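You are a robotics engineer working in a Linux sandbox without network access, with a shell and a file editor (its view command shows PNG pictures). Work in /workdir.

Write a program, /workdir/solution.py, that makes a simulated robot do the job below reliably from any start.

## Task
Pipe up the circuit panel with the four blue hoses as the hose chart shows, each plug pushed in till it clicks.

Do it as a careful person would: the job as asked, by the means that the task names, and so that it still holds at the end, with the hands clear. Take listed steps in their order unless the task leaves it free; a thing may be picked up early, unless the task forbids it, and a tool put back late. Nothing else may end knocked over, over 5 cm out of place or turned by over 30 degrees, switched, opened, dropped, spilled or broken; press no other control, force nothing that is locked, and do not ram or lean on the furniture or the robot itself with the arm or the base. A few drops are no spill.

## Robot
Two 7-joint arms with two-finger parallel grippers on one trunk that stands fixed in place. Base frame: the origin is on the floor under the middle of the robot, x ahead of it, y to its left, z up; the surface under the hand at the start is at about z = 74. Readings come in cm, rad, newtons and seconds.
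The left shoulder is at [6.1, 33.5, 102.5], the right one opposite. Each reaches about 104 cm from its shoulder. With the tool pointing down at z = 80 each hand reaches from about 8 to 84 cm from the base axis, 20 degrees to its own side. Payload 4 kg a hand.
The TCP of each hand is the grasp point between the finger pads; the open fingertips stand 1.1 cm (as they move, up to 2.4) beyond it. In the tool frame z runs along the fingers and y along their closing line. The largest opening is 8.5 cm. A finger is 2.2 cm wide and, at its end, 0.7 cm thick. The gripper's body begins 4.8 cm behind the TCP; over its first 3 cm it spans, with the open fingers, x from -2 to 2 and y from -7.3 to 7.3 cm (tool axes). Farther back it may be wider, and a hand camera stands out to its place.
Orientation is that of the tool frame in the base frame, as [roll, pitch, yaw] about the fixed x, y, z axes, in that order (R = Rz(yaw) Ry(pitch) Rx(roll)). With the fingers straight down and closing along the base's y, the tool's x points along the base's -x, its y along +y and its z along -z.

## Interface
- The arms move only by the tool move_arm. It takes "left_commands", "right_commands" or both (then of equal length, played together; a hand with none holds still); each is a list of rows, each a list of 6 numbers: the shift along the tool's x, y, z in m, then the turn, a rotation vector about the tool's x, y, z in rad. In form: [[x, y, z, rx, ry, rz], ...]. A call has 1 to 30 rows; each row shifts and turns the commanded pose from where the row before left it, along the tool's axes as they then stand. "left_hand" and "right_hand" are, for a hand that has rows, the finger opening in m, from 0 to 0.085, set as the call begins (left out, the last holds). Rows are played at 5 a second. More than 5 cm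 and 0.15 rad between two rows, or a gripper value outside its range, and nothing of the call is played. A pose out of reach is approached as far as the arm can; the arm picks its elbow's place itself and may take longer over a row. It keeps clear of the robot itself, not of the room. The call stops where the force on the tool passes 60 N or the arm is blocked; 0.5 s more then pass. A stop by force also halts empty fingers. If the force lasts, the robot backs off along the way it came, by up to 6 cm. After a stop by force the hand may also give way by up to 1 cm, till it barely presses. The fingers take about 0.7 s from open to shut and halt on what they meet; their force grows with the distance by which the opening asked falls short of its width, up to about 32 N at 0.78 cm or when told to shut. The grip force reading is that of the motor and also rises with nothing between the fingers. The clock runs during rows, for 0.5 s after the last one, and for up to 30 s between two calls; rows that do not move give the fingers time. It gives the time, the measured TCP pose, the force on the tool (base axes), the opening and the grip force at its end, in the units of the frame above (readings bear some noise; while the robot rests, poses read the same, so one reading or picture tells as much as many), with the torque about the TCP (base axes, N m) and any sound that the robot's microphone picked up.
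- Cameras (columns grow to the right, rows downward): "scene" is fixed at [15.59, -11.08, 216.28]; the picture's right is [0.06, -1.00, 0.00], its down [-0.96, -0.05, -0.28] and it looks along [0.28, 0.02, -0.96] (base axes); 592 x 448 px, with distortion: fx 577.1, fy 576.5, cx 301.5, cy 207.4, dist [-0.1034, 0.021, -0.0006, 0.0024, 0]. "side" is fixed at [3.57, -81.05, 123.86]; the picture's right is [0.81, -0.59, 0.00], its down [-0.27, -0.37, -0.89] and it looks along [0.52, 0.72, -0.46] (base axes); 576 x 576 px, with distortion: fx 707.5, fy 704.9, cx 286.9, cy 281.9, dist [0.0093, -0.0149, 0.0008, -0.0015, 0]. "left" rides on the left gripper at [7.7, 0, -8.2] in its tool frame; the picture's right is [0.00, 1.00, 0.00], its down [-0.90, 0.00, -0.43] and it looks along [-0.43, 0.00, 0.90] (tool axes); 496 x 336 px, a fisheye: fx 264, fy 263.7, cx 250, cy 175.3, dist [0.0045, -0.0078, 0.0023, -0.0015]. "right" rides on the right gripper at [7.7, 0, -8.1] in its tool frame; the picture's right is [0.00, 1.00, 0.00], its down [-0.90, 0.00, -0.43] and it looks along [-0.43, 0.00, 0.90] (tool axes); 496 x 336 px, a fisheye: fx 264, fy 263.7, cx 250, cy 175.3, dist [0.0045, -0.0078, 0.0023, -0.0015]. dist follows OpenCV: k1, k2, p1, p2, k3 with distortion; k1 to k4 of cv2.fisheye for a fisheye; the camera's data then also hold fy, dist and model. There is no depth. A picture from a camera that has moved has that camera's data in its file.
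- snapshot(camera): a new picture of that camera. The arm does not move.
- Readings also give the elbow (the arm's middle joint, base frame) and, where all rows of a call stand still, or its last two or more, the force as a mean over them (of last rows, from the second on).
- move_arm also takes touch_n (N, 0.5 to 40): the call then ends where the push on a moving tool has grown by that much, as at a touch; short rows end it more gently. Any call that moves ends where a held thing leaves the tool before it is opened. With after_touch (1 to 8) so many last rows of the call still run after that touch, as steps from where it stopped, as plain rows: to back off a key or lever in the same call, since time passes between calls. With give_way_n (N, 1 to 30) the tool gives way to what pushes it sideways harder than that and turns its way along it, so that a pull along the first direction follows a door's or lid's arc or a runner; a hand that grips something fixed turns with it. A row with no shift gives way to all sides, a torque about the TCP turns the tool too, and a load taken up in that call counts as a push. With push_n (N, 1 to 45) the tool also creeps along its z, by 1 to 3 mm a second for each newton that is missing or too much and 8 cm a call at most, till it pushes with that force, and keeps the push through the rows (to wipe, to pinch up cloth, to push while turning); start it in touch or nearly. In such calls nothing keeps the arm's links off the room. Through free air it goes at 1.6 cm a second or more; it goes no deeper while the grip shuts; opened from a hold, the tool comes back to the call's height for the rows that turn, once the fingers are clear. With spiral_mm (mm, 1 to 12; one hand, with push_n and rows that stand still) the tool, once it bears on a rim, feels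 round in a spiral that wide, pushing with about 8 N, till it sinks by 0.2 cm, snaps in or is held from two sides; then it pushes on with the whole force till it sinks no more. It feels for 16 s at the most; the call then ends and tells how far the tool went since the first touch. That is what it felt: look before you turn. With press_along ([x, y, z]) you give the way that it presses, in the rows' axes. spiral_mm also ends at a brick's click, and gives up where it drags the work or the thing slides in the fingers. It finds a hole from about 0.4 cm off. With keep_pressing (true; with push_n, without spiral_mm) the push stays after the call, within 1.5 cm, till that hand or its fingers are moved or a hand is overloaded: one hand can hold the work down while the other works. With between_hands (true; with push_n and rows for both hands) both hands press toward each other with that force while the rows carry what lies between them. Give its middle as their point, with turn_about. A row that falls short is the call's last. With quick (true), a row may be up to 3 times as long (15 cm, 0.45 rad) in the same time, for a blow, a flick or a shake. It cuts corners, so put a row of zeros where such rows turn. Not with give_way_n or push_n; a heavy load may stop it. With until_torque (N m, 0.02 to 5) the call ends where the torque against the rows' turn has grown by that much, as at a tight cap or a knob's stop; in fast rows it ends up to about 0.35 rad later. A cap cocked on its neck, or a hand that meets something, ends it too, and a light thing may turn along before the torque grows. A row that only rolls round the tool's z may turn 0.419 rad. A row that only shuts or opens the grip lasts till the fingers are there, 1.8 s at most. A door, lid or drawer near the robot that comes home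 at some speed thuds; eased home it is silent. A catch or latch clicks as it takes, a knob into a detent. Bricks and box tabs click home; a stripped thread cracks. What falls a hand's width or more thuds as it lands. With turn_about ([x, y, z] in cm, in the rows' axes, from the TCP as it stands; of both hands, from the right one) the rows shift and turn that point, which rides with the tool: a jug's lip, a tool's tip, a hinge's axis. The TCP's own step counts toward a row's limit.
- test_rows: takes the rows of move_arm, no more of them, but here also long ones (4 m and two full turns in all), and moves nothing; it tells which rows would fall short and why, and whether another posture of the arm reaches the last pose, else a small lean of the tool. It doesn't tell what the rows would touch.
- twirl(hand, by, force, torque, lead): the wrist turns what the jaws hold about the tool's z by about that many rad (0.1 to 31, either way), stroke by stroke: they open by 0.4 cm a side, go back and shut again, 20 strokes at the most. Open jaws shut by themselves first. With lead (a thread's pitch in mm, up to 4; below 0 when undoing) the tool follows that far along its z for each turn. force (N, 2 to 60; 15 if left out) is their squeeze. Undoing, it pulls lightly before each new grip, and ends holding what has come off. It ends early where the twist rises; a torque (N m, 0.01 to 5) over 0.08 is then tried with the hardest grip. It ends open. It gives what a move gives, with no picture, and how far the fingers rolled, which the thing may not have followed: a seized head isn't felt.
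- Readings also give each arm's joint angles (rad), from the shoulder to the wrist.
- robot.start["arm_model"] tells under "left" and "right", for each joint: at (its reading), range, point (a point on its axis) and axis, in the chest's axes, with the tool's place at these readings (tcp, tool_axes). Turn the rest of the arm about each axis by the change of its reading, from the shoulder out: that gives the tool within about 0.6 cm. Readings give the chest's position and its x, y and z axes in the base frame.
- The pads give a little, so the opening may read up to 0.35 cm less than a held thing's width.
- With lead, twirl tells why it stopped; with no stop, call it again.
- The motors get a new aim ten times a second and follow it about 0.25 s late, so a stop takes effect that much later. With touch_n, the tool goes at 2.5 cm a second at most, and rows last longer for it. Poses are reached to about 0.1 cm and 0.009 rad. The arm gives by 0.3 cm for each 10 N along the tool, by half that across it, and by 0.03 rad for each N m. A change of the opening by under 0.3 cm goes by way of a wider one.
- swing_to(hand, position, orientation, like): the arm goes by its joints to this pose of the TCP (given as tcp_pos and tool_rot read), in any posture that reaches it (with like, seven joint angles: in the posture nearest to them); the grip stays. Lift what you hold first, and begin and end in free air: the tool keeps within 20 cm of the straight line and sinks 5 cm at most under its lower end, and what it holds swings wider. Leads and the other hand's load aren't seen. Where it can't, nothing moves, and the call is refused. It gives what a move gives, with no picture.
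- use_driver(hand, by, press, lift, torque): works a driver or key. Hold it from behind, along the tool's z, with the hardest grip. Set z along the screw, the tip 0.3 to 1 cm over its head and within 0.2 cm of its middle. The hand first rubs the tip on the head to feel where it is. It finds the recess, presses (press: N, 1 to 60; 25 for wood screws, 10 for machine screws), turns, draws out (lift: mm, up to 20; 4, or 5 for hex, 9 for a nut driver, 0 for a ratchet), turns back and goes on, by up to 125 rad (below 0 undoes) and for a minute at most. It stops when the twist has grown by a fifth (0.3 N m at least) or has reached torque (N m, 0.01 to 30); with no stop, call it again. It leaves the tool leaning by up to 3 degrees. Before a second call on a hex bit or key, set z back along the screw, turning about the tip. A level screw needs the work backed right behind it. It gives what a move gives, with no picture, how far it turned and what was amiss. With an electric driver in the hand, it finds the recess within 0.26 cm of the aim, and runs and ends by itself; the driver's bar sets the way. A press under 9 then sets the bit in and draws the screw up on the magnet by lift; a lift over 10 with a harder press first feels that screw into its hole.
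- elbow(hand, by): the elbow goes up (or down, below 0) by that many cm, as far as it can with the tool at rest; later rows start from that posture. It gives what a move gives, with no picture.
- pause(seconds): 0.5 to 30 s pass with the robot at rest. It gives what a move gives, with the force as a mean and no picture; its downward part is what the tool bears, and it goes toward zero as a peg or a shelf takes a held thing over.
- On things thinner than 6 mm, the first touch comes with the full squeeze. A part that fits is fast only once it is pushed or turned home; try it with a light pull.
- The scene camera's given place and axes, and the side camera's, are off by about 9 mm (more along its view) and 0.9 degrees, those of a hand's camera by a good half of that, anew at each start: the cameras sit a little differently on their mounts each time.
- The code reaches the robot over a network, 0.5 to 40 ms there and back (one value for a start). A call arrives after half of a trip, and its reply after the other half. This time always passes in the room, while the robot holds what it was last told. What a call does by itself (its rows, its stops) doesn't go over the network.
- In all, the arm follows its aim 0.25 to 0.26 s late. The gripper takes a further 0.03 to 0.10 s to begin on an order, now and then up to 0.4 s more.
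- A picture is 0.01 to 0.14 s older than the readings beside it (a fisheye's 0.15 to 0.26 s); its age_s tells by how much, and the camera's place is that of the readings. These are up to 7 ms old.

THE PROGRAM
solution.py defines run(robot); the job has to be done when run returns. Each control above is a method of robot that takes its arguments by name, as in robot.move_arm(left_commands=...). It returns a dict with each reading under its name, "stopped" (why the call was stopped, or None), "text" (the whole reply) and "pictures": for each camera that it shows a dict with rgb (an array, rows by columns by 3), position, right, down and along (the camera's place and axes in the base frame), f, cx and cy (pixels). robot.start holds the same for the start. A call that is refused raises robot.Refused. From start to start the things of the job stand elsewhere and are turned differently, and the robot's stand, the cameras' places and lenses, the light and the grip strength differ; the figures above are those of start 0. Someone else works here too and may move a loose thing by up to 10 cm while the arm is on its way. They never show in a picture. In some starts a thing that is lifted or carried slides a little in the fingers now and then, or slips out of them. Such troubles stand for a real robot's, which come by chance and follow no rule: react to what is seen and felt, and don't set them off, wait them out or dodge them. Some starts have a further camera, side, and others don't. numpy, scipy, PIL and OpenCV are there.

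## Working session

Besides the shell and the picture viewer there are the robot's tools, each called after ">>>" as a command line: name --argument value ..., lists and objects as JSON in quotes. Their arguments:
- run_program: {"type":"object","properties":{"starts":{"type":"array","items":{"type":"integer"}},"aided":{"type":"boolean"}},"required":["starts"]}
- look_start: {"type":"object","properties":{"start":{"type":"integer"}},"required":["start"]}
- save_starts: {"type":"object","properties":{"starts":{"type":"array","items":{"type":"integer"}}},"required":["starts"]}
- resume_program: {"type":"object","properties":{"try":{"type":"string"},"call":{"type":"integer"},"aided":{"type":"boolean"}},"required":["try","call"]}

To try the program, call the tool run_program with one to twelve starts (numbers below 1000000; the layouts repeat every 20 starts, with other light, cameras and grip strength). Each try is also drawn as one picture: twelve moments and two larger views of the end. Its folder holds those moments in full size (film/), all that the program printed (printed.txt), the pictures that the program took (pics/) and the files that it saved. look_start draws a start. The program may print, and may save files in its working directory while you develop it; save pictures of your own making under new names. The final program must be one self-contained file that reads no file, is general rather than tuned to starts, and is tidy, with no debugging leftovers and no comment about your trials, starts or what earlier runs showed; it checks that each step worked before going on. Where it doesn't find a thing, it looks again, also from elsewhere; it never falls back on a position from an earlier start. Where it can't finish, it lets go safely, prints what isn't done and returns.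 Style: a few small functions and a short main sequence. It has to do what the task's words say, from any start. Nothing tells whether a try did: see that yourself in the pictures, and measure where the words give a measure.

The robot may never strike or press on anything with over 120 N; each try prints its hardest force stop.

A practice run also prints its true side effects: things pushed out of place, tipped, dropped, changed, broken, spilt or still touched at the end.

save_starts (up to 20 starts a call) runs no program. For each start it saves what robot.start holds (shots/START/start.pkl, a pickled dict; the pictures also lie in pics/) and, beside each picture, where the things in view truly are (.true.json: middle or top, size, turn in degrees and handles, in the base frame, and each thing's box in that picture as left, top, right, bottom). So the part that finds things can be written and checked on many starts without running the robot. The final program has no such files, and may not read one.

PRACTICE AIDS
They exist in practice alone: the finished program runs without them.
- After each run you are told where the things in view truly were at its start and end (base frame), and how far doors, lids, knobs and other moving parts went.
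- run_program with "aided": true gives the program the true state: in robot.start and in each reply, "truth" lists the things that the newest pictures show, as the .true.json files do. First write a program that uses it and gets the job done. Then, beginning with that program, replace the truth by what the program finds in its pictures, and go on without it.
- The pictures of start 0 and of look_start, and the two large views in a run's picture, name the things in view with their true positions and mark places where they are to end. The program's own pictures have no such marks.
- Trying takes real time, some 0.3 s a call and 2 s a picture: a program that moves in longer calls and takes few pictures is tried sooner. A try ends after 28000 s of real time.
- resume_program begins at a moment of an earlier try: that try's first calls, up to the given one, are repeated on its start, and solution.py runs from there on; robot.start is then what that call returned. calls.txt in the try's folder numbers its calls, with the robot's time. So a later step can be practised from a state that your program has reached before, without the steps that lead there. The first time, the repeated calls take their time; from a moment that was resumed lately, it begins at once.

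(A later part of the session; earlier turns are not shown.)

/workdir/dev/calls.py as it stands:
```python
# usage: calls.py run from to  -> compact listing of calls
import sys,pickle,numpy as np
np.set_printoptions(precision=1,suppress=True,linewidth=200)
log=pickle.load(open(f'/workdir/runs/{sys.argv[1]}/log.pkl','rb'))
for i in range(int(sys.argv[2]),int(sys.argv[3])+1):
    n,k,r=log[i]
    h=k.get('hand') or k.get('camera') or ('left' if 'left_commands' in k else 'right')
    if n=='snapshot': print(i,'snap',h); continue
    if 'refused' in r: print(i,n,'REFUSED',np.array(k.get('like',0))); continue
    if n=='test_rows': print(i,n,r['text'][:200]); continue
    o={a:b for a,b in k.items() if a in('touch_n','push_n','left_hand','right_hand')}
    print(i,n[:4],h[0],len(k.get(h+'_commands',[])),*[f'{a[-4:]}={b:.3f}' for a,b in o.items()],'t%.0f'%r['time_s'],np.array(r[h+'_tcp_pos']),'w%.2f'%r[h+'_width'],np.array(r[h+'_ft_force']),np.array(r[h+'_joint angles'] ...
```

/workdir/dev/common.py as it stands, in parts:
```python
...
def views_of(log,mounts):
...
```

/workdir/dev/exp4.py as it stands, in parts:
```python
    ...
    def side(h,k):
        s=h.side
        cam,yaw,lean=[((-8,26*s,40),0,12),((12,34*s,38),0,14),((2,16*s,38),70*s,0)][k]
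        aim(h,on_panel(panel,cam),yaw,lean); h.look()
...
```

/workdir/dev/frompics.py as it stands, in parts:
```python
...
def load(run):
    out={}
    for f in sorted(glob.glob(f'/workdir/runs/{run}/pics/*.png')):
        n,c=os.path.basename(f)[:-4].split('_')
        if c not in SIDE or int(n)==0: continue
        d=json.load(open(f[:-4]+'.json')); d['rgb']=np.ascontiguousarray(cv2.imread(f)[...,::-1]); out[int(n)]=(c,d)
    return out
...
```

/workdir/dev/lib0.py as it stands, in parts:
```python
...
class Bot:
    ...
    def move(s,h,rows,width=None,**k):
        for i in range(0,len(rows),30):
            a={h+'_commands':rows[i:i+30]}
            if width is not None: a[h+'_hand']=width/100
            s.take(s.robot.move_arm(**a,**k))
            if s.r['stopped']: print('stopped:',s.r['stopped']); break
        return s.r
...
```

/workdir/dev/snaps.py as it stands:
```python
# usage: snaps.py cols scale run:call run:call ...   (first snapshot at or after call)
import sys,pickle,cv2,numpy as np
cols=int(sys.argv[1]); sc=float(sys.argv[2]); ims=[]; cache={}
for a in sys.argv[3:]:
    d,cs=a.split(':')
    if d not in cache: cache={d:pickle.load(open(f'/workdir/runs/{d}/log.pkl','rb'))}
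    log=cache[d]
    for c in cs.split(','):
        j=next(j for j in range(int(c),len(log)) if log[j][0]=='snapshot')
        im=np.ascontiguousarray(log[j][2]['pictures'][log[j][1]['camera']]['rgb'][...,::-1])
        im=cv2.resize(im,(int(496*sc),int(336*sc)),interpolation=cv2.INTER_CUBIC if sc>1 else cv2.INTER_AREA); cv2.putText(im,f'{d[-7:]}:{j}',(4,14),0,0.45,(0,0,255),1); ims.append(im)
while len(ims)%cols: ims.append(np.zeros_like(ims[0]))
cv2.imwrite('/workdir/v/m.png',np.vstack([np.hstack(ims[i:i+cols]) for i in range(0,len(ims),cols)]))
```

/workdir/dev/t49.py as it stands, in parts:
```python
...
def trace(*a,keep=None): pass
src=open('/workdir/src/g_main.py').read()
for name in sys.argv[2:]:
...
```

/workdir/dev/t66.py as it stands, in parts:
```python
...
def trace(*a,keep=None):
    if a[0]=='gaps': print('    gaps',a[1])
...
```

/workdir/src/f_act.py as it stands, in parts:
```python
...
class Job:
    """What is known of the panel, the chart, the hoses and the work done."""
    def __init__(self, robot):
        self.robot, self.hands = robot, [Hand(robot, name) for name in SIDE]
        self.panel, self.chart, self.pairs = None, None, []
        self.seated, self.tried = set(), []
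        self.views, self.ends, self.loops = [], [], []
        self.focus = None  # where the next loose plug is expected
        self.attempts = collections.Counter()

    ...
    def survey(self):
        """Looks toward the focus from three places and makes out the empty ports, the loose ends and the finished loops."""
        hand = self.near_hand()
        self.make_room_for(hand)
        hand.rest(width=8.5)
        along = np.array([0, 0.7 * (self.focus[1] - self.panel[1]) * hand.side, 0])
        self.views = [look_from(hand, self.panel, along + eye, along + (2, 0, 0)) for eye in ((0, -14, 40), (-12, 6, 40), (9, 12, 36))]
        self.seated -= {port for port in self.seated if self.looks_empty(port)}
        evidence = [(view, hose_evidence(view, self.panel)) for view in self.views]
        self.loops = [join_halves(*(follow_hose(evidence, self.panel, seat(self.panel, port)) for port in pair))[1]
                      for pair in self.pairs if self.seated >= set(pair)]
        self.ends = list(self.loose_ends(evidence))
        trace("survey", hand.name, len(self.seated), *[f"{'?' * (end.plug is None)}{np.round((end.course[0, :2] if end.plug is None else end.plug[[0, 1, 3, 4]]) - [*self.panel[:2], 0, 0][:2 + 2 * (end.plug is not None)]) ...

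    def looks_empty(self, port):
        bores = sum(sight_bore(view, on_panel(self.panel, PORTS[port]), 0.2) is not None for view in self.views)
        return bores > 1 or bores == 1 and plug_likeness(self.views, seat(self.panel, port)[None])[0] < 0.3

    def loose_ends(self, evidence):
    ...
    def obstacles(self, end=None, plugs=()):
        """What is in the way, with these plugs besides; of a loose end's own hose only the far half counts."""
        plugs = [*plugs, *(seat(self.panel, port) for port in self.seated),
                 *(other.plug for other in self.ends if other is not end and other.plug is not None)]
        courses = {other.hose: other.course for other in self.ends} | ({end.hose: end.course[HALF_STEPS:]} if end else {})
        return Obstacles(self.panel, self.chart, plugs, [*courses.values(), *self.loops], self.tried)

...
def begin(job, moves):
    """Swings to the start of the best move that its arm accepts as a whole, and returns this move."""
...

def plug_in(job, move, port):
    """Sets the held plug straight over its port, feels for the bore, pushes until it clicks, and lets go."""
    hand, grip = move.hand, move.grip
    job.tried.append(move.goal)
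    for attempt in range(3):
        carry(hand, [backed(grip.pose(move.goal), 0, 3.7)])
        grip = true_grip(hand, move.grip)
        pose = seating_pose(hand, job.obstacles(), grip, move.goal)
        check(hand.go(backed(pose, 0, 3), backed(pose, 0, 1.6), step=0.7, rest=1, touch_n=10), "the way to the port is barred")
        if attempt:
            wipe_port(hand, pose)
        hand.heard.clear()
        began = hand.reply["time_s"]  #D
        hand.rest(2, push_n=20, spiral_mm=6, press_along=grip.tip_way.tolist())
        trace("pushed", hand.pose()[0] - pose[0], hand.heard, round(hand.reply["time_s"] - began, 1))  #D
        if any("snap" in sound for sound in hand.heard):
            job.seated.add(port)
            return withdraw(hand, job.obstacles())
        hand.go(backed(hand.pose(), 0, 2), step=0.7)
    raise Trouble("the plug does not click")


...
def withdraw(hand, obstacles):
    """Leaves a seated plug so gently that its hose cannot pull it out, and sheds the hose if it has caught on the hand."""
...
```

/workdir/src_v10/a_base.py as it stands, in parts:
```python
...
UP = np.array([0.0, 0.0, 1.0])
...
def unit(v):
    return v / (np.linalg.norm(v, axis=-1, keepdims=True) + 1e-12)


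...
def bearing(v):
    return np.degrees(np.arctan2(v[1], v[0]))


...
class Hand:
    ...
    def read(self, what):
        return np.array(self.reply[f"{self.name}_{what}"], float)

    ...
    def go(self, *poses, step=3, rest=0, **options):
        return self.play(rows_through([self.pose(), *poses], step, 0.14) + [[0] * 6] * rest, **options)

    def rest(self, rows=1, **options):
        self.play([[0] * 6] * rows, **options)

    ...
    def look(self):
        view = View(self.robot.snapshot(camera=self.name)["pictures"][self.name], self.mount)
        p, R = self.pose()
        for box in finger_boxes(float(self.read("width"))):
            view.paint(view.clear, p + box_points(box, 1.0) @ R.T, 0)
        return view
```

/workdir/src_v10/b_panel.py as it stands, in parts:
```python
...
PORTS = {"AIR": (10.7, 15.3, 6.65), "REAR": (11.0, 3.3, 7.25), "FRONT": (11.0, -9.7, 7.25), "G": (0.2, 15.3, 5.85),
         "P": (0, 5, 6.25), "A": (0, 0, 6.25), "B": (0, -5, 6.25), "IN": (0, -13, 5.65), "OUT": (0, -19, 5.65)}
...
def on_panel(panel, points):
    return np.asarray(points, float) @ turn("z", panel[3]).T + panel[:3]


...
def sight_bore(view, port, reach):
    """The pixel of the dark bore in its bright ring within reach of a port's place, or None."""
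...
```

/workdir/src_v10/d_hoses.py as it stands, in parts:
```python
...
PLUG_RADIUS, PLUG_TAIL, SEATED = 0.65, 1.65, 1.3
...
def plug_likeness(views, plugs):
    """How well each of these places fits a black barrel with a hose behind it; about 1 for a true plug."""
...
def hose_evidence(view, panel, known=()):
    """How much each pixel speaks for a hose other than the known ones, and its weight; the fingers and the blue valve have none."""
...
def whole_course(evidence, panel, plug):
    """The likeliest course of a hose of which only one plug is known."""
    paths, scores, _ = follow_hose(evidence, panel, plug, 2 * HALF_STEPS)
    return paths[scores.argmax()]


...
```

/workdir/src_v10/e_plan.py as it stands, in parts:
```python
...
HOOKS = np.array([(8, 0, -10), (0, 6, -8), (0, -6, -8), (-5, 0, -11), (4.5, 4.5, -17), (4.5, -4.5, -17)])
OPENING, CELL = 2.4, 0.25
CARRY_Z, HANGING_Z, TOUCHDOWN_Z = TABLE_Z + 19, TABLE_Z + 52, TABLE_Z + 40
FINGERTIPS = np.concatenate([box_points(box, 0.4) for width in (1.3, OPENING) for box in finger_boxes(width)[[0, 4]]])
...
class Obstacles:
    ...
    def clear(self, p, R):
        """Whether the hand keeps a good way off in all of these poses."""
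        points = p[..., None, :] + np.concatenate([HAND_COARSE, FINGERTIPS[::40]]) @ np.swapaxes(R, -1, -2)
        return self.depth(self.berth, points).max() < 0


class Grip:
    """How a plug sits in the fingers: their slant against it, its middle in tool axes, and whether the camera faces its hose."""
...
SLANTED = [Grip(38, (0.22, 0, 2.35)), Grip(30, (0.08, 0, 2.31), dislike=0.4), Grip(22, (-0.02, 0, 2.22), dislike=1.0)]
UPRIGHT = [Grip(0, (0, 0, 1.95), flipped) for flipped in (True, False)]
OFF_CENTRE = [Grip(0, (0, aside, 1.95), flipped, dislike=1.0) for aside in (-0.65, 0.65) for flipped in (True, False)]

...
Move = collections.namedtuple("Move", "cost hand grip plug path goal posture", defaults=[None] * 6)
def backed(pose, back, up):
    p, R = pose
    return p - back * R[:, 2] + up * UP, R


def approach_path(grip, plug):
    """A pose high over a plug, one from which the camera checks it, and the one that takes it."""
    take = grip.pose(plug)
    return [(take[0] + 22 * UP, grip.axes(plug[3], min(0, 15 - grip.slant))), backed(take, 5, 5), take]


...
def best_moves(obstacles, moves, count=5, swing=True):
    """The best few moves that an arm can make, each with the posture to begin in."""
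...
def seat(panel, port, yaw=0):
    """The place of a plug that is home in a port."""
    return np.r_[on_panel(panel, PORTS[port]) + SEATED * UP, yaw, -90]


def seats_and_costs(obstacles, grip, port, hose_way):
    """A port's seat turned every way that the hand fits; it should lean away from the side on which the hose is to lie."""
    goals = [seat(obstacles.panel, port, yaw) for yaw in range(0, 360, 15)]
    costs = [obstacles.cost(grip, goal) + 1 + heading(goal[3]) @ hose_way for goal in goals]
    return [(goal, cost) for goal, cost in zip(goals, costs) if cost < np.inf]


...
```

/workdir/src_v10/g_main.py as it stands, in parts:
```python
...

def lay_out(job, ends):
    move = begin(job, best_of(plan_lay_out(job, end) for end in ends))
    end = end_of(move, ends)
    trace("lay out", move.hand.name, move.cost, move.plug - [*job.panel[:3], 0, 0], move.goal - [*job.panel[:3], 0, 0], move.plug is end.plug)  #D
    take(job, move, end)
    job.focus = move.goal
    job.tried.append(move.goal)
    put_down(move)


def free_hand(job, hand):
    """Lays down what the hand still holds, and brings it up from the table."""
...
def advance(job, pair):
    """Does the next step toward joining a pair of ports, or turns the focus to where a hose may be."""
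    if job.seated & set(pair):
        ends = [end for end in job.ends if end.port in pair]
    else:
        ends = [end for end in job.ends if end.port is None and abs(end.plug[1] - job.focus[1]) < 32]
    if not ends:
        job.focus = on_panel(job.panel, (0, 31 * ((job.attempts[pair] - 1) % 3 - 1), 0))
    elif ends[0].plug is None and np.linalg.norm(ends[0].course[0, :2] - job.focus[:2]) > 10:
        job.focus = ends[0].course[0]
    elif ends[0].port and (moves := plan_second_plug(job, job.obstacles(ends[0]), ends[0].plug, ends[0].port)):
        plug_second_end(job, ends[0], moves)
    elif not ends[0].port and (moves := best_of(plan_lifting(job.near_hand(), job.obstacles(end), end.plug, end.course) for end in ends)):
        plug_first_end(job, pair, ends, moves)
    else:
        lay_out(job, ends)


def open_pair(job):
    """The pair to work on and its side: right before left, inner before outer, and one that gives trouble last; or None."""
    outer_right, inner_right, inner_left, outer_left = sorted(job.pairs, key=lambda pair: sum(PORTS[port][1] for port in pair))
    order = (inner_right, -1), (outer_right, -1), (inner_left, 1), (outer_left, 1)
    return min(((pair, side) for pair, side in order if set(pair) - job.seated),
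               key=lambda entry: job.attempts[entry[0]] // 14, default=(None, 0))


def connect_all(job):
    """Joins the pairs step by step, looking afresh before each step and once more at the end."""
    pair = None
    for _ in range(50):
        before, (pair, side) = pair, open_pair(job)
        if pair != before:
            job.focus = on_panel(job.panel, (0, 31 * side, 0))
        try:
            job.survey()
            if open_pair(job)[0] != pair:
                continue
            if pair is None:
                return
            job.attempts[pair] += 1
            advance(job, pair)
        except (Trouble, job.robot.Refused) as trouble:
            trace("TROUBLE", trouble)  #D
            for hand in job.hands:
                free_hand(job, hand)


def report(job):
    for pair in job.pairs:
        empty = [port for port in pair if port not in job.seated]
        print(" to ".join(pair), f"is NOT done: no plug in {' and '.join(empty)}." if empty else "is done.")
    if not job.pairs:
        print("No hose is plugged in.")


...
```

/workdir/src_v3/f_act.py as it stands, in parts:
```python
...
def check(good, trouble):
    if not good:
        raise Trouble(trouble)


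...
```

```bash
cd /workdir; cp -r src src_v10b
python - <<'E'
p='/workdir/src/f_act.py'; s=open(p).read()
s=s.replace('''def plug_in(job, move, port):
''','''def clicked(hand):
    return any("snap" in sound for sound in hand.heard)


def in_bore(hand):
    """Whether the held plug resists a light pull to the side."""
    p, R = hand.pose()
    return not hand.go((p - np.r_[0.5 * unit(R[:2, 2]), 0], R), step=0.06, rest=1, touch_n=3)


def press_home(hand, goal):
    """Presses on the collar of a plug that stands in its port, with the open fingers brought close to its hose."""
    R = hand.pose()[1]
    pose = goal[:3] + PLUG_TAIL * UP - R @ FINGER_CORNER, R
    hand.go(backed(pose, 0, 1.3), step=0.5, rest=1)
    hand.rest(width=0.55)
    hand.go(backed(pose, 0, -0.8), step=0.1, touch_n=18)
    trace("pressed", hand.pose()[0] - pose[0], hand.heard, hand.read("ft_force"), hand.read("width"))  #D
    hand.rest(width=OPENING)


def plug_in(job, move, port):
''')
s=s.replace('''        if any("snap" in sound for sound in hand.heard):
            job.seated.add(port)
            return withdraw(hand, job.obstacles())
        hand.go(backed(hand.pose(), 0, 2), step=0.7)
''','''        if not clicked(hand) and in_bore(hand):
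            hand.rest(width=OPENING)
            press_home(hand, move.goal)
        if clicked(hand):
            job.seated.add(port)
            return withdraw(hand, job.obstacles())
        hand.go(backed(hand.pose(), 0, 2), step=0.7)
''')
open(p,'w').write(s)
p='/workdir/src/e_plan.py'; s=open(p).read()
s=s.replace('''OPENING, CELL = 2.4, 0.25
''','''OPENING, CELL, FINGER_CORNER = 2.4, 0.25, np.array([-1.1, 0, 2.38])
''')
open(p,'w').write(s)
E
cat > dev/mkp.py <<'E'
# mkp.py RUN CALL PORT : harness that goes on right after a push without click
import sys,os,pickle
run,call,port=sys.argv[1:4]
log=pickle.load(open(f'/workdir/runs/{run}/log.pkl','rb')); n,k,r=log[int(call)]; assert 'spiral_mm' in k
hand=0 if 'left_commands' in k else 1
open('/workdir/dev/x_tmp.py','w').write(f'''

def run(robot):
    import pickle
    kept=pickle.load(open('/workdir/runs/{run}/kept.pkl','rb'))
    i,k=[(i,k) for i,t,k in kept if t=='survey' and i<={call}][-1]
    job=Job(robot); job.panel=k['panel']; job.chart=k['chart']; job.pairs=k['pairs']; job.seated=set(k['seated']); job.focus=k['focus']; job.tried=list(k['tried'])
    for h in job.hands: h.mount[:]=k['mounts'][h.name]
    hand=job.hands[{hand}]; hand.load=SLANTED[0], job.focus
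    goal=seat(job.panel,'{port}')
    trace('goal',goal,hand.pose()[0])
    p0=hand.pose()[0]
    b=in_bore(hand); trace('in_bore',b,hand.pose()[0]-p0,hand.read('ft_force'))
    hand.rest(width=OPENING); hand.look()
    press_home(hand,goal); hand.look()
    withdraw(hand, job.obstacles()); hand.look()
    print(open('trace.txt').read())
''')
os.system('python /workdir/dev/build.py /workdir/dev/x_tmp.py')
E
python dev/mkp.py 034_start112 49 B; sed -n 46,52p runs/034_start112/calls.txt | cut -c1-200
```

```text
1440 lines
46 156.6 s snapshot
47 156.7 s test_rows
48 158.4 s move_arm
49 162.5 s move_arm
50 163.6 s move_arm
51 164.6 s move_arm
52 164.6 s snapshot
```

>>> resume_program --try "034_start112" --call 49

```text
start 112: the program ran to its end; ended at 194 s after 14 calls; force stops 0; side effects: none; picture: runs/035_start112/film.png
truly, at the start (base frame, cm): air hose middle [48.1, 58.0, 74.3]; hose plug middle [35.3, 54.7, 74.6], turned -65.0 degrees; hose plug middle [37.3, 50.4, 74.6], turned -65.0 degrees; air hose middle [41.1, 36.8, 74.3]; hose plug middle [30.6, 35.3, 74.6], turned -103.0 degrees; hose plug middle [29.4, 30.6, 74.6], turned -103.0 degrees; air hose middle [61.0, -22.9, 74.3]; hose plug middle [49.5, -16.5, 74.6], turned -108.0 degrees; hose plug middle [48.0, -21.1, 74.6], turned -108.0 degrees; air hose middle [50.9, -27.3, 74.3]; hose plug middle [37.4, -27.0, 74.6], turned -60.0 degrees; hose plug middle [39.9, -31.2, 74.6], turned -60.0 degrees
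truly, at the end (base frame, cm): air hose middle [48.1, 58.0, 74.3]; hose plug middle [35.3, 54.7, 74.6], turned -65.0 degrees; hose plug middle [37.3, 50.4, 74.6], turned -65.0 degrees; air hose middle [41.1, 36.8, 74.3]; hose plug middle [30.6, 35.3, 74.6], turned -103.0 degrees; hose plug middle [29.4, 30.6, 74.6], turned -103.0 degrees; air hose middle [53.2, -1.7, 79.2]; hose plug middle [54.8, -20.9, 74.6], turned -171.0 degrees; hose plug middle [42.2, 8.2, 81.2], turned -90.0 degrees; air hose middle [50.9, -27.3, 74.3]; hose plug middle [37.4, -27.0, 74.6], turned -60.0 degrees; hose plug middle [39.9, -31.2, 74.6], turned -60.0 degrees
#0 t=0 r=381 goal [ 42.12   8.22  81.57   0.   -90.  ] [40.17  8.22 82.13]
#1 t=164 r=386    > move_arm stopped in row 4 (right hand): the force on the tool changed by as much as was asked; the commanded pose now lies on the row's line, as far along as the tool go []
#1 t=164 r=386 in_bore True [-0.01  0.    0.  ] [0.7 0.3 0.6]
#6 t=173 r=416 pressed [ 0.03  0.08 -0.22] [] [ 0.3 -1.3  8.4] 0.6

sim 194 real 465 cpu 1
```

```bash
cd /workdir; cat dev/hook.py | head -60; python - <<'E'
import pickle,numpy as np
log=pickle.load(open('/workdir/runs/035_start112/log.pkl','rb'))
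for i,(n,k,r) in enumerate(log):
    if n=='move_arm': print(i,len(k['right_commands']),r['time_s'],r['right_tcp_pos'],r['right_ft_force'],r['right_width'],(r['stopped'] or '')[:90],[l for l in r['text'].splitlines() if l.startswith('heard')])
    else: print(i,n)
E
python dev/snaps.py 3 1.0 035_start112:3,8,14
```

```text
# ---- dev hook
import pickle as _pk, time as _tm, traceback as _tb
_LOG=[]; _T0=_tm.time(); _NOW=[0]
def trace(*a,keep=None):
    with open('trace.txt','a') as f: print(f'#{len(_LOG)-1} t={_NOW[0]:.0f} r={_tm.time()-_T0:.0f}',*[np.round(x,2) if isinstance(x,(float,np.floating)) else x for x in a],file=f)
    if keep is not None: _KEPT.append((len(_LOG)-1,a[0],keep))
_KEPT=[]
class _Rec:
    def __init__(s, robot):
        s._r=robot; s.start=robot.start; s.Refused=robot.Refused; _LOG.append(('start',{},robot.start))
    def __getattr__(s,name):
        f=getattr(s._r,name)
        def call(**k):
            try: r=f(**k)
            except s.Refused as e:
                _LOG.append((name,k,{'refused':str(e)})); trace(name,'REFUSED',str(e)[:200]); raise
            _LOG.append((name,k,r)); _NOW[0]=r.get('time_s',_NOW[0])
            extra=[l for l in r['text'].splitlines() if l.startswith(('heard','the '))]
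            if (r.get('stopped') or extra) and 'spiral_mm' not in k: trace('   >',name,(r.get('stopped') or '')[:160],extra)
            return r
        return call
_run=run
def run(robot):
    np.set_printoptions(precision=2,suppress=True,linewidth=200)
    try: _run(_Rec(robot))
    except Exception:
        trace(_tb.format_exc()); raise
    finally:
        print('sim',round(_NOW[0]),'real',round(_tm.time()-_T0),'cpu',round(_tm.process_time()))
        _pk.dump(_LOG,open('log.pkl','wb')); _pk.dump(_KEPT,open('kept.pkl','wb'))
0 start
1 10 163.9 [40.16, 8.22, 82.13] [0.7, 0.3, 0.6] 1.27 stopped in row 4 (right hand): the force on the tool changed by as much as was asked; the  []
2 1 164.8 [40.15, 8.22, 82.12] [-0.4, 1.0, 0.4] 2.39  []
3 snapshot
4 11 167.6 [40.74, 8.18, 86.76] [0.3, 0.5, -0.8] 2.39  []
5 1 168.5 [40.74, 8.18, 86.76] [-0.1, -0.7, -0.2] 0.58  []
6 22 173.4 [40.71, 8.29, 85.19] [0.3, -1.3, 8.4] 0.6  []
7 1 174.7 [40.66, 8.28, 85.17] [-0.4, 0.0, 0.1] 2.36  []
8 snapshot
9 1 175.5 [40.66, 8.29, 85.19] [-0.1, -0.6, 0.1] 2.36  []
10 5 177.0 [38.63, 8.24, 86.19] [-0.4, -1.2, -0.4] 2.36  []
11 30 183.5 [34.86, 8.23, 93.57] [-0.3, 0.2, 0.3] 2.36  []
12 30 190.1 [33.33, 8.1, 102.37] [-0.5, 0.7, -0.4] 2.36  []
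13 19 194.4 [33.24, 8.1, 107.77] [0.8, 0.3, -0.7] 2.36  []
14 snapshot
```

View /workdir/v/m.png

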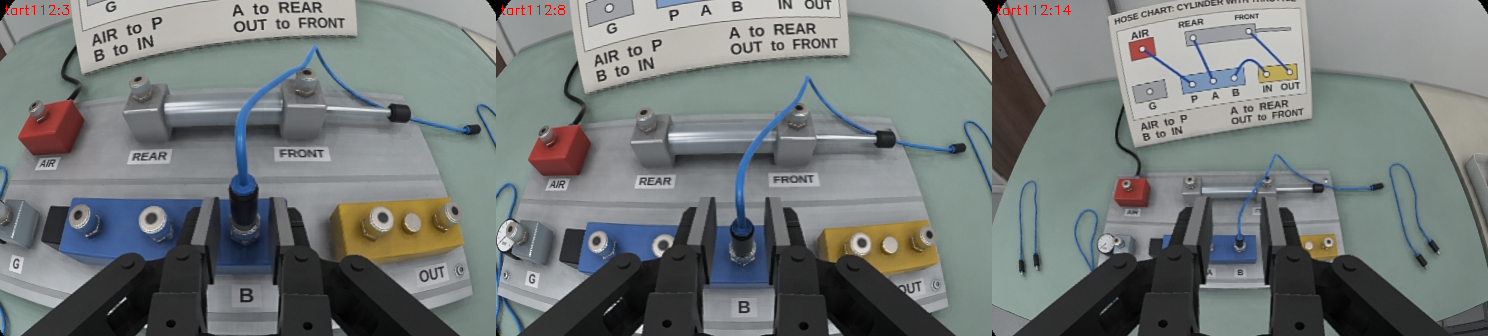

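```bash
cd /workdir; python - <<'E'
p='/workdir/src/f_act.py'; s=open(p).read()
s=s.replace('''    hand.go(backed(pose, 0, -0.8), step=0.1, touch_n=18)
''','''    hand.rest(5, push_n=22, press_along=(-UP @ R).tolist())
''')
s=s.replace("hand.go(backed(pose, 0, 1.3), step=0.5, rest=1)\n    hand.rest(width=0.55)","hand.go(backed(pose, 0, 1.2), step=0.5, rest=1)\n    hand.rest(width=0.55)")
open(p,'w').write(s)
E
python dev/mkp.py 034_start112 49 B
```

```text
1440 lines
```

>>> resume_program --try "034_start112" --call 49

```text
start 112: the program ran to its end; ended at 191 s after 14 calls; force stops 0; side effects: none; picture: runs/036_start112/film.png
truly, at the start (base frame, cm): air hose middle [48.1, 58.0, 74.3]; hose plug middle [35.3, 54.7, 74.6], turned -65.0 degrees; hose plug middle [37.3, 50.4, 74.6], turned -65.0 degrees; air hose middle [41.1, 36.8, 74.3]; hose plug middle [30.6, 35.3, 74.6], turned -103.0 degrees; hose plug middle [29.4, 30.6, 74.6], turned -103.0 degrees; air hose middle [61.0, -22.9, 74.3]; hose plug middle [49.5, -16.5, 74.6], turned -108.0 degrees; hose plug middle [48.0, -21.1, 74.6], turned -108.0 degrees; air hose middle [50.9, -27.3, 74.3]; hose plug middle [37.4, -27.0, 74.6], turned -60.0 degrees; hose plug middle [39.9, -31.2, 74.6], turned -60.0 degrees
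truly, at the end (base frame, cm): air hose middle [48.1, 58.0, 74.3]; hose plug middle [35.3, 54.7, 74.6], turned -65.0 degrees; hose plug middle [37.3, 50.4, 74.6], turned -65.0 degrees; air hose middle [41.1, 36.8, 74.3]; hose plug middle [30.6, 35.3, 74.6], turned -103.0 degrees; hose plug middle [29.4, 30.6, 74.6], turned -103.0 degrees; air hose middle [53.3, -1.7, 79.1]; hose plug middle [54.8, -20.9, 74.6], turned -171.0 degrees; hose plug middle [42.2, 8.2, 81.1], turned -89.0 degrees; air hose middle [50.9, -27.3, 74.3]; hose plug middle [37.4, -27.0, 74.6], turned -60.0 degrees; hose plug middle [39.9, -31.2, 74.6], turned -60.0 degrees
#0 t=0 r=24 goal [ 42.12   8.22  81.57   0.   -90.  ] [40.17  8.22 82.13]
#1 t=164 r=31    > move_arm stopped in row 4 (right hand): the force on the tool changed by as much as was asked; the commanded pose now lies on the row's line, as far along as the tool go []
#1 t=164 r=31 in_bore True [-0.01  0.    0.  ] [0.7 0.3 0.6]
#6 t=170 r=49    > move_arm  ['heard: snap']
#6 t=170 r=49 pressed [ 0.24  0.05 -0.38] ['heard: snap'] [-1.3 -1.7 15.9] 0.54

sim 191 real 96 cpu 0
```

```bash
cd /workdir; cat dev/common.py | head -40; cat dev/replay.py | head -50; cat dev/t47.py
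```

```text
import pickle,time,sys,glob,os
sys.path.insert(0,'/workdir/dev'); from mont import mont
for _f in sorted(glob.glob('/workdir/src/*.py')): exec(compile(open(_f).read(),_f,'exec'))
np.set_printoptions(precision=2,suppress=True,linewidth=190)
def views_of(log,mounts):
    V=[];last=log[0][2]; Rp=[]
    for n,k,r in log:
        if 'left_tcp_pos' in r: last=r
        if n=='snapshot':
            c=k['camera']; v=View(r['pictures'][c],mounts.get(c))
            if c in SIDE:
                p,R=np.array(last[c+'_tcp_pos']),Rotation.from_euler('xyz',last[c+'_tool_rot']).as_matrix()
                for box in finger_boxes(last[c+'_width']): v.paint(v.clear,p+box_points(box,1.0)@R.T,0)
            v.cam=c; v.reply=last; v.truth=r.get('truth'); V.append(v); Rp.append(r)
    return V,Rp
def survey(s):
    cal=pickle.load(open('/workdir/v/cal5.pkl','rb'))
    log=pickle.load(open(f'/workdir/runs/005_start{s}/log.pkl','rb'))
    V,Rp=views_of(log,cal[s][1])
    return log,V,Rp,cal[s][0]
def show(im): cv2.imwrite('/workdir/v/m.png',im)
def trace(*a,keep=None): print(*a)
exec(open('/workdir/dev/common.py').read())
class Fake:
    Refused=ValueError
def state(run,call,at=None):
    """job as after the survey that ended at or before `call`; hands as at call `at`"""
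    global LOG
    LOG=log=pickle.load(open(f'/workdir/runs/{run}/log.pkl','rb')); kept=pickle.load(open(f'/workdir/runs/{run}/kept.pkl','rb'))
    i,k=[(i,k) for i,t,k in kept if t=='survey' and i<=call][-1]
    r=Fake(); r.start=log[0][2]; job=Job(r); job.panel=k['panel']; job.chart=k['chart']; job.pairs=k['pairs']; job.seated=set(k['seated']); job.focus=k['focus']; job.tried=list(k.get('tried',[]))
    V,_=views_of(log[:i+1],k['mounts']); job.views=V[-3:]
    last=[x[2] for x in log[:(at or i)+1] if 'left_tcp_pos' in x[2]][-1]
    for h in job.hands: h.reply=last; h.mount[:]=k['mounts'][h.name]
    job.ends=[LooseEnd(*e) for e in k['ends']]; job.loops=k['loops']
    return job
def rel(job,p): return None if p is None else (p-[*job.panel[:3],0,0][:len(p)]).round(1)
def trace(*a,keep=None):
    if '-v' in sys.argv: print(*a)
exec(open('/workdir/dev/replay.py').read())
def trace(*a,keep=None):
    if a[0]=='laying' and '-v' in sys.argv: print('   ',*a)
for a in [x for x in sys.argv[1:] if ':' in x]:
    run,call=a.split(':'); run=run.replace('/','_start'); job=state(run,int(call)); t=time.time()
    ends=[e for e in job.ends if e.port]
    if ends:
        e=ends[0]; m=plan_second_plug(job,job.obstacles(e),e.plug,e.port)
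        print(a,'second',rel(job,e.plug),[(x.hand.name,round(float(x.cost),1),x.grip.slant,int(x.goal[3])) for x in m[:2]])
        if not m:
            m=plan_lay_out(job,e); print('   lay out',[(x.hand.name,round(float(x.cost),1),rel(job,x.plug)[:2].tolist(),rel(job,x.goal)[[0,1,3]].tolist()) for x in m[:3]],round(time.time()-t))
    else:
        ends=[e for e in job.ends if abs(e.plug[1]-job.focus[1])<32]
        m=best_of(plan_lifting(job.near_hand(),job.obstacles(e),e.plug,e.course) for e in ends)
        lift=m[0]; end=end_of(lift,ends); job.ends=[o for o in job.ends if o.hose!=end.hose]
        order=sorted(job.pairs,key=lambda pair:sum(PORTS[p][1] for p in pair)); pair=next(order[k] for k in (1,0,2,3) if not job.seated&set(order[k]))
        h=lift.hand; q=lift.posture[None]
        for p,R in zip(*between(poses_of(lift)[0],4,0.2)):
            for _ in range(2): q,_e=h.chain.step(q,p,R)
        h.reply=dict(h.reply); h.reply[h.name+'_joint angles']=q[0]
        o=plan_laying(job,h,lift.grip,pair)
        print(a,'lift',round(float(lift.cost),1),rel(job,lift.plug),[(p,round(float(x.cost),1),rel(job,s)[[0,1,3]].tolist(),int(x.goal[3])) for x,p,s in o[:2]],round(time.time()-t))
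```

```bash
cd /workdir; cat > dev/t72.py <<'E'
exec(open('/workdir/dev/replay.py').read())
out=[]
for d in sys.argv[2:]:
    try: log=pickle.load(open(f'{d}/log.pkl','rb')); kept=pickle.load(open(f'{d}/kept.pkl','rb'))
    except Exception as e: continue
    sv=[(i,k) for i,t,k in kept if t=='survey']
    if not sv: continue
    V,Rp=views_of(log,sv[-1][1]['mounts']); idx=[i for i,x in enumerate(log) if x[0]=='snapshot']
    for i,k in sv:
        vs=[v for v,j in zip(V,idx) if j<=i][-3:]
        for port in PORTS:
            bores=sum(sight_bore(v,on_panel(k['panel'],PORTS[port]),0.2) is not None for v in vs)
            s=seat(k['panel'],port)
            L=plug_likeness(vs,s+np.array([[0,0,z,0,0] for z in (0,0.4)]))
            out.append((d.split('/')[-1],i,port,port in k['seated'],bores,*L.round(2)))
        for v in vs: v.__dict__.pop('maps',None)
    del log,V
pickle.dump(out,open(sys.argv[1],'wb'))
E
(python dev/t72.py v/st1.pkl runs/034_* &  python dev/t72.py v/st2.pkl runs/029_* runs/027_start68 runs/027_start61; wait); python - <<'E'
import pickle,numpy as np,collections
o=pickle.load(open('/workdir/v/st1.pkl','rb'))+pickle.load(open('/workdir/v/st2.pkl','rb'))
st=lambda r:r[0]=='034_start112' and r[2]=='B' and r[1]>66
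for name,rows in (('seated',[r for r in o if r[3]]),('standing',[r for r in o if st(r)]),('empty',[r for r in o if not r[3] and not st(r)])):
    for b in range(4):
        x=np.array([r[6] for r in rows if r[4]==b])
        if len(x): print(name,'bores',b,len(x),np.percentile(x,[0,5,25,50,75,95,100]).round(2))
print([r for r in o if not r[3] and not st(r) and r[4]<=1 and r[6]>0.15])
print([(r[1],r[4],float(r[6])) for r in o if st(r)])
E
```

```text
seated bores 0 1140 [0.06 0.34 0.44 0.53 0.64 0.76 0.87]
seated bores 1 6 [0.36 0.38 0.45 0.47 0.6  0.69 0.71]
standing bores 0 49 [0.36 0.4  0.49 0.53 0.59 0.65 0.79]
empty bores 0 146 [-0.05 -0.01  0.01  0.03  0.06  0.12  0.83]
empty bores 1 320 [-0.07 -0.02  0.01  0.03  0.08  0.16  0.24]
empty bores 2 470 [-0.1  -0.03  0.    0.03  0.08  0.16  0.24]
empty bores 3 749 [-0.09 -0.04 -0.01  0.    0.06  0.13  0.23]
[('034_start110', 31, 'P', False, 1, np.float64(0.23), np.float64(0.22)), ('034_start110', 90, 'P', False, 1, np.float64(0.22), np.float64(0.2)), ('034_start112', 409, 'P', False, 1, np.float64(0.16), np.float64(0.19)), ('034_start112', 663, 'P', False, 1, np.float64(0.2), np.float64(0.23)), ('034_start112', 686, 'P', False, 1, np.float64(0.21), np.float64(0.24)), ('034_start112', 709, 'P', False, 1, np.float64(0.2), np.float64(0.23)), ('034_start112', 755, 'P', False, 1, np.float64(0.21), np.float64(0.24)), ('034_start112', 849, 'P', False, 0, np.float64(0.22), np.float64(0.25)), ('034_start112', 886, 'P', False, 1, np.float64(0.18), np.float64(0.17)), ('034_start139', 31, 'P', False, 1, np.float64(0.11), np.float64(0.18)), ('034_start93', 314, 'AIR', False, 0, np.float64(0.84), np.float64(0.83)), ('034_start95', 61, 'OUT', False, 1, np.float64(0.19), np.float64(0.17)), ('029_start63', 31, 'P', False, 1, np.float64(0.18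), np.float64(0.18)), ('029_start63', 108, 'P', False, 1, np.float64(0.18), np.float64(0.16)), ('029_start64', 31, 'P', False, 1, np.float64(0.22), np.float64(0.2)), ('029_start65', 31, 'P', False, 1, np.float64(0.17), np.float64(0.18)), ('029_start78', 87, 'P', False, 1, np.float64(0.15), np.float64(0.16)), ('027_start68', 408, 'REAR', False, 0, np.float64(0.43), np.float64(0.39)), ('027_start68', 426, 'REAR', False, 0, np.float64(0.33), np.float64(0.2)), ('027_start68', 441, 'REAR', False, 0, np.float64(0.37), np.float64(0.23)), ('027_start68', 460, 'REAR', False, 0, np.float64(0.49), np.float64(0.39)), ('027_start61', 31, 'P', False, 1, np.float64(0.18), np.float64(0.18)), ('027_start61', 87, 'P', False, 1, np.float64(0.18), np.float64(0.17)), ('027_start61', 174, 'P', False, 1, np.float64(0.2), np.float64(0.17))]
[(74, 0, 0.79), (105, 0, 0.5), (134, 0, 0.41), (154, 0, 0.5), (173, 0, 0.59), (204, 0, 0.36), (223, 0, 0.36), (252, 0, 0.49), (273, 0, 0.53), (307, 0, 0.51), (338, 0, 0.46), (357, 0, 0.46), (376, 0, 0.42), (409, 0, 0.42), (427, 0, 0.4), (447, 0, 0.5), (465, 0, 0.58), (485, 0, 0.44), (504, 0, 0.64), (534, 0, 0.62), (561, 0, 0.59), (597, 0, 0.59), (623, 0, 0.58), (641, 0, 0.6), (648, 0, 0.53), (655, 0, 0.58), (663, 0, 0.49), (671, 0, 0.54), (678, 0, 0.57), (686, 0, 0.51), (694, 0, 0.52), (701, 0, 0.58), (709, 0, 0.49), (717, 0, 0.5), (724, 0, 0.58), (732, 0, 0.49), (739, 0, 0.47), (747, 0, 0.62), (755, 0, 0.44), (773, 0, 0.47), (791, 0, 0.57), (811, 0, 0.64), (830, 0, 0.64), (849, 0, 0.56), (867, 0, 0.61), (886, 0, 0.66), (905, 0, 0.68), (922, 0, 0.57), (939, 0, 0.56)]
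```

```bash
cd /workdir; python - <<'E'
def sub(p,a,b):
    p='/workdir/src/'+p; s=open(p).read(); assert s.count(a)==1,(p,a,s.count(a)); open(p,'w').write(s.replace(a,b))
s=open('/workdir/src/f_act.py').read()
a=s.index('def press_home'); b=s.index('def plug_in')
s=s[:a]+'''def leave_seated(job, hand, port):
    """Leaves a plug in its port; if it has not clicked yet, the fingertips first close round its hose and press on its collar."""
    if not clicked(hand):
        R = hand.pose()[1]
        hand.rest(width=OPENING)
        hand.go((seat(job.panel, port)[:3] + (PLUG_TAIL + 1.2) * UP - R @ FINGER_CORNER, R), step=0.5, rest=1, touch_n=10)
        hand.rest(width=0.55)
        hand.rest(5, push_n=22, press_along=(-UP @ R).tolist())
        trace("pressed", hand.pose()[0] + R @ FINGER_CORNER - seat(job.panel, port)[:3] - PLUG_TAIL * UP, hand.heard, hand.read("ft_force"), hand.read("width"))  #D
    if clicked(hand):
        job.seated.add(port)
    withdraw(hand, job.obstacles())


'''+s[b:]
open('/workdir/src/f_act.py','w').write(s)
sub('f_act.py','''        if not clicked(hand) and in_bore(hand):
            hand.rest(width=OPENING)
            press_home(hand, move.goal)
        if clicked(hand):
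            job.seated.add(port)
            return withdraw(hand, job.obstacles())
''','''        if clicked(hand) or in_bore(hand):
            return leave_seated(job, hand, port)
''')
sub('f_act.py','''    job.tried.append(move.goal)
    for attempt in range(3):
''','''    job.tried.append(move.goal)
    job.unclicked.add(port)
    for attempt in range(3):
''')
sub('f_act.py','''        self.seated, self.tried = set(), []
''','''        self.seated, self.tried = set(), []
        self.unclicked = set()  # ports in which a plug may stand without being home
''')
sub('f_act.py','''        self.seated -= {port for port in self.seated if self.looks_empty(port)}
''','''        self.unclicked = {port for port in self.unclicked - self.seated if self.plug_seen(port, 0.4)}
        self.seated -= {port for port in self.seated if self.looks_empty(port)}
''')
sub('f_act.py','''    def looks_empty(self, port):
        bores = sum(sight_bore(view, on_panel(self.panel, PORTS[port]), 0.2) is not None for view in self.views)
        return bores > 1 or bores == 1 and plug_likeness(self.views, seat(self.panel, port)[None])[0] < 0.3
''','''    def plug_seen(self, port, raised=0.0):
        return plug_likeness(self.views, seat(self.panel, port)[None] + [0, 0, raised, 0, 0])[0] > 0.3

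    def looks_empty(self, port):
        bores = sum(sight_bore(view, on_panel(self.panel, PORTS[port]), 0.2) is not None for view in self.views)
        return bores > 1 or bores == 1 and not self.plug_seen(port)
''')
sub('e_plan.py','''OFF_CENTRE = [''','''PRESSING = Grip(38, FINGER_CORNER + PLUG_TAIL * SLANTED[0].tip_way)
OFF_CENTRE = [''')
sub('g_main.py','''def lay_out(job, ends):
''','''def press_standing_plug(job, port):
    """Presses a plug home that stands in its port without having clicked; the hand comes from the side away from its hose."""
    course = whole_course([(view, hose_evidence(view, job.panel)) for view in job.views], job.panel, seat(job.panel, port))
    obstacles = job.obstacles()
    moves = [Move(cost, hand, PRESSING, goal + [0, 0, 1.2, 0, 0], [], goal) for hand in job.hands
             for goal, cost in seats_and_costs(obstacles, PRESSING, port, 3 * unit((course[12] - course[0])[:2]))]
    move = begin(job, best_moves(obstacles, moves))
    hand, (_, near, over) = move.hand, approach_path(move.grip, move.plug)
    trace("standing", port, hand.name, move.cost, move.goal[3], bearing(course[12] - course[0]))  #D
    check(hand.go(near, width=OPENING) and hand.go(over, step=0.5, touch_n=4), "the way to the plug is barred")
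    hand.load = move.grip, course[-1]
    hand.heard.clear()
    leave_seated(job, hand, port)


def lay_out(job, ends):
''')
sub('g_main.py','''    if not ends:
        job.focus = on_panel''','''    if job.unclicked & set(pair):
        press_standing_plug(job, min(job.unclicked & set(pair)))
    elif not ends:
        job.focus = on_panel''')
sub('g_main.py','for _ in range(50):','for _ in range(40):')
sub('g_main.py','no plug in {','no plug home in {')
E
cat > dev/mks.py <<'E'
# mks.py RUN CALL PORT STEPS: harness: the main loop goes on with a port noted as unclicked
import sys,os
run,call,port,steps=sys.argv[1:5]
open('/workdir/dev/x_tmp.py','w').write(f'''

def run(robot):
    import pickle
    kept=pickle.load(open('/workdir/runs/{run}/kept.pkl','rb'))
    i,k=[(i,k) for i,t,k in kept if t=='survey' and i<={call}][-1]
    job=Job(robot); job.panel=k['panel']; job.chart=k['chart']; job.pairs=k['pairs']; job.seated=set(k['seated']); job.focus=k['focus']; job.tried=list(k['tried'])
    for h in job.hands: h.mount[:]=k['mounts'][h.name]
    job.unclicked.add('{port}')
    pair=open_pair(job)[0]
    for _ in range({steps}):
        try:
            job.survey(); trace('unclicked',job.unclicked,job.seated)
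            if open_pair(job)[0]!=pair: break
            job.attempts[pair]+=1
            advance(job,pair)
        except (Trouble, robot.Refused) as t:
            trace('TROUBLE',t)
            for hand in job.hands: free_hand(job,hand)
    print(''.join(l[:150].rstrip()+chr(10) for l in open('trace.txt') if not any(w in l for w in (' ratings ',' width ',' down ',' check '))))
''')
os.system('python /workdir/dev/build.py /workdir/dev/x_tmp.py')
E
python dev/mks.py 034_start112 66 B 2
```

```text
1466 lines
```

>>> resume_program --try "034_start112" --call 66

```text
start 112: the program ran to its end; ended at 348 s after 43 calls; force stops 0; side effects: none; picture: runs/037_start112/film.png
truly, at the start (base frame, cm): air hose middle [48.1, 58.0, 74.3]; hose plug middle [35.3, 54.7, 74.6], turned -65.0 degrees; hose plug middle [37.3, 50.4, 74.6], turned -65.0 degrees; air hose middle [41.1, 36.8, 74.3]; hose plug middle [30.6, 35.3, 74.6], turned -103.0 degrees; hose plug middle [29.4, 30.6, 74.6], turned -103.0 degrees; air hose middle [61.0, -22.9, 74.3]; hose plug middle [49.5, -16.5, 74.6], turned -108.0 degrees; hose plug middle [48.0, -21.1, 74.6], turned -108.0 degrees; air hose middle [50.9, -27.3, 74.3]; hose plug middle [37.4, -27.0, 74.6], turned -60.0 degrees; hose plug middle [39.9, -31.2, 74.6], turned -60.0 degrees
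truly, at the end (base frame, cm): air hose middle [48.1, 58.0, 74.3]; hose plug middle [35.3, 54.7, 74.6], turned -65.0 degrees; hose plug middle [37.3, 50.4, 74.6], turned -65.0 degrees; air hose middle [41.1, 36.8, 74.3]; hose plug middle [30.6, 35.3, 74.6], turned -103.0 degrees; hose plug middle [29.4, 30.6, 74.6], turned -103.0 degrees; air hose middle [52.5, -1.8, 78.2]; hose plug middle [54.8, -20.8, 74.6], turned -172.0 degrees; hose plug middle [41.9, 7.9, 81.6], turned -72.0 degrees; air hose middle [50.9, -27.3, 74.3]; hose plug middle [37.4, -27.0, 74.6], turned -60.0 degrees; hose plug middle [39.9, -31.2, 74.6], turned -60.0 degrees; hose chart middle [79.4, 13.2, 87.3], turned -79.0 degrees; orange t-shirt middle [50.2, -65.9, 78.0]
#7 t=213 r=198 survey right 0 [13, -34, 277, 0]0 [-4, -40, 210, 0]1 [-2, -44, 210, 0]1 [-12, 17, 168, 0]3
#7 t=213 r=198 unclicked {'B'} set()
#10 t=235 r=238 standing B left 6.56 60.0 -17.74
#16 t=245 r=275 pressed [-0.02 -0.06 -0.58] [] [ 0.5 -0.4  7.9] 0.61
#29 t=296 r=389 survey right 0 [13, -34, 277, 0]0 [-4, -40, 210, 0]1 [-2, -44, 210, 0]1 [-12, 17, 168, 0]3
#29 t=296 r=389 unclicked {'B'} set()
#32 t=315 r=424 standing B left 2.78 60.0 -48.21
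#38 t=326 r=450 pressed [ 0.08 -0.09 -0.68] [] [-0.2  0.9  9.6] 0.35

sim 348 real 503 cpu 14
```

```bash
cd /workdir; python dev/calls.py 037_start112 8 43 | cut -c1-200; python - <<'E'
import pickle
log=pickle.load(open('/workdir/runs/037_start112/log.pkl','rb'))
print(log[16][2]['text'][:600])
log=pickle.load(open('/workdir/runs/036_start112/log.pkl','rb'))
print(log[6][2]['text'][:600])
E
ls runs/037_start112/film runs/037_start112/pics
```

```text
8 swin r 0 t225 [ 22. -58. 112.] w8.53 [-0.5 -0.4  0. ]   
9 swin l 0 t235 [ 42.7   9.2 108.7] w8.53 [ 0.5 -0.5 -0.2]   
10 test_rows every row is in reach
11 move l 9 hand=0.024 t237 [44.6 12.7 94.9] w2.37 [-0.2 -0.6  0.8]   
12 move l 19 ch_n=4.000 t241 [42.8  9.2 86.8] w2.37 [0.7 0.1 0.3]   
13 move l 1 hand=0.024 t242 [42.8  9.2 86.8] w2.37 [-0.1 -0.5  0.8]   
14 move l 2 ch_n=10.000 t243 [42.7  9.3 86.7] w2.37 [ 0.2 -0.4  0.3]   
15 move l 1 hand=0.006 t244 [42.7  9.3 86.7] w0.63 [-0.8  1.   0.6]   
16 move l 5 sh_n=22.000 t245 [42.7  9.2 85. ] w0.61 [ 0.5 -0.4  7.9]   
17 move l 1 hand=0.024 t248 [42.7  9.2 85.2] w2.37 [-0.9  0.2 -0.6]   
18 move l 5 ch_n=6.000 t249 [43.6 10.8 86.1] w2.37 [ 0.3 -0.3 -0.1]   
19 move l 30 ch_n=3.000 t256 [45.3 13.8 93.7] w2.37 [-0.6 -0.1  0.7]   
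20 move l 30 ch_n=3.000 t262 [ 46.   15.2 102.4] w2.37 [-0.1  0.5  0. ]   
21 move l 21 ch_n=3.000 t267 [ 46.   15.2 108.6] w2.37 [-0.2 -0.1 -0.3]   
22 swin l 0 t272 [ 22.  58. 112.] w2.37 [ 0.9  0.1 -0.2]   
23 move r 1 hand=0.085 t273 [ 22. -58. 112.] w8.53 [0.9 0.  0.2]   
24 swin r 0 t281 [ 36.9   2.3 104.6] w8.53 [ 0.4  0.8 -0.2]   
25 snap right
26 swin r 0 t290 [ 38.6 -13.3 106.7] w8.53 [ 0.   0.  -0.2]   
27 snap right
28 swin r 0 t296 [ 43.8 -17.6 102. ] w8.53 [-0.4  0.1  0.8]   
29 snap right
30 swin r 0 t308 [ 22. -58. 112.] w8.53 [0.7 0.2 0.1]   
31 swin l 0 t315 [ 42.7   9.3 108.8] w2.37 [-0.2  0.4  0. ]   
32 test_rows every row is in reach
33 move l 9 hand=0.024 t318 [44.7 12.7 94.8] w2.37 [1.  1.  0.7]   
34 move l 19 ch_n=4.000 t322 [42.7  9.3 86.6] w2.37 [-0.3 -0.8  0.1]   
35 move l 1 hand=0.024 t322 [42.7  9.3 86.7] w2.37 [ 0.5 -0.2 -0.5]   
36 move l 2 ch_n=10.000 t323 [42.8  9.2 86.7] w2.37 [-0.2  0.1 -0.6]   
37 move l 1 hand=0.006 t324 [42.8  9.2 86.8] w0.61 [-0.2 -0.3  0.4]   
38 move l 5 sh_n=22.000 t326 [42.8  9.2 84.9] w0.35 [-0.2  0.9  9.6]   
39 move l 1 hand=0.024 t329 [42.9  9.3 85.1] w2.39 [-0.2 -0.3 -0.8]   
40 move l 5 ch_n=6.000 t330 [43.6 10.7 85.9] w2.39 [-0.3  0.6  1. ]   
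41 move l 30 ch_n=3.000 t337 [45.5 13.7 93.7] w2.39 [ 1.   0.8 -0.5]   
42 move l 30 ch_n=3.000 t343 [ 46.2  15.  102.5] w2.39 [-0.2 -0.6  0.3]   
43 move l 21 ch_n=3.000 t348 [ 46.2  15.1 108.6] w2.39 [0.1 0.9 0.2]   
time_s: 245.3
left_tcp_pos: [42.69, 9.19, 84.97]
left_tool_rot: [-3.134, -0.911, -2.098]
left_ft_force: [0.5, -0.4, 7.9]
left_mean force: [0.19, -0.12, 6.28]
left_moment: [-0.12, 0.06, -0.01]
left_width: 0.61
left_grip_force: 1.2
left_joint angles: [-0.609, 1.567, -1.571, 1.682, 0.737, 1.141, 1.211]
left_elbow: [39.8, 57.94, 103.45]
right_tcp_pos: [21.98, -57.98, 111.97]
right_tool_rot: [3.141, -0.002, 0.607]
right_ft_force: [0.4, 0.4, 0.3]
right_mean force: [-0.13, -0.15, 0.1]
right_moment: [0.01, 0.0, 0.02]
right_width: 8.53
right_grip_force: 0.1
right_joint angles: [-2.203, 0.562, -1.936, 1
time_s: 170.0
left_tcp_pos: [21.97, 57.99, 112.02]
left_tool_rot: [3.14, 0.0, 0.96]
left_ft_force: [0.6, 0.0, -0.8]
left_mean force: [0.03, -0.01, 0.2]
left_moment: [0.04, 0.0, -0.02]
left_width: 8.53
left_grip_force: 0.1
left_joint angles: [0.36, 0.501, 2.08, 1.688, -0.438, 1.703, 0.756]
left_elbow: [26.3, 27.22, 139.12]
right_tcp_pos: [40.92, 8.26, 85.03]
right_tool_rot: [-3.115, -1.033, -0.04]
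right_ft_force: [-1.3, -1.7, 15.9]
right_mean force: [-0.43, -1.18, 8.1]
right_moment: [-0.1, -0.22, -0.04]
right_width: 0.54
right_grip_force: 0.1
right_joint angles: [1.126, 0.89, -0.358, 1.934, 1.6
runs/037_start112/film:
00_158s.png
01_167s.png
02_186s.png
03_199s.png
04_213s.png
05_225s.png
06_256s.png
07_272s.png
08_290s.png
09_308s.png
10_348s.png
11_348s.png

runs/037_start112/pics:
091_right.json
091_right.png
093_right.json
093_right.png
096_right.json
096_right.png
118_right.json
118_right.png
121_right.json
121_right.png
123_right.json
123_right.png
```

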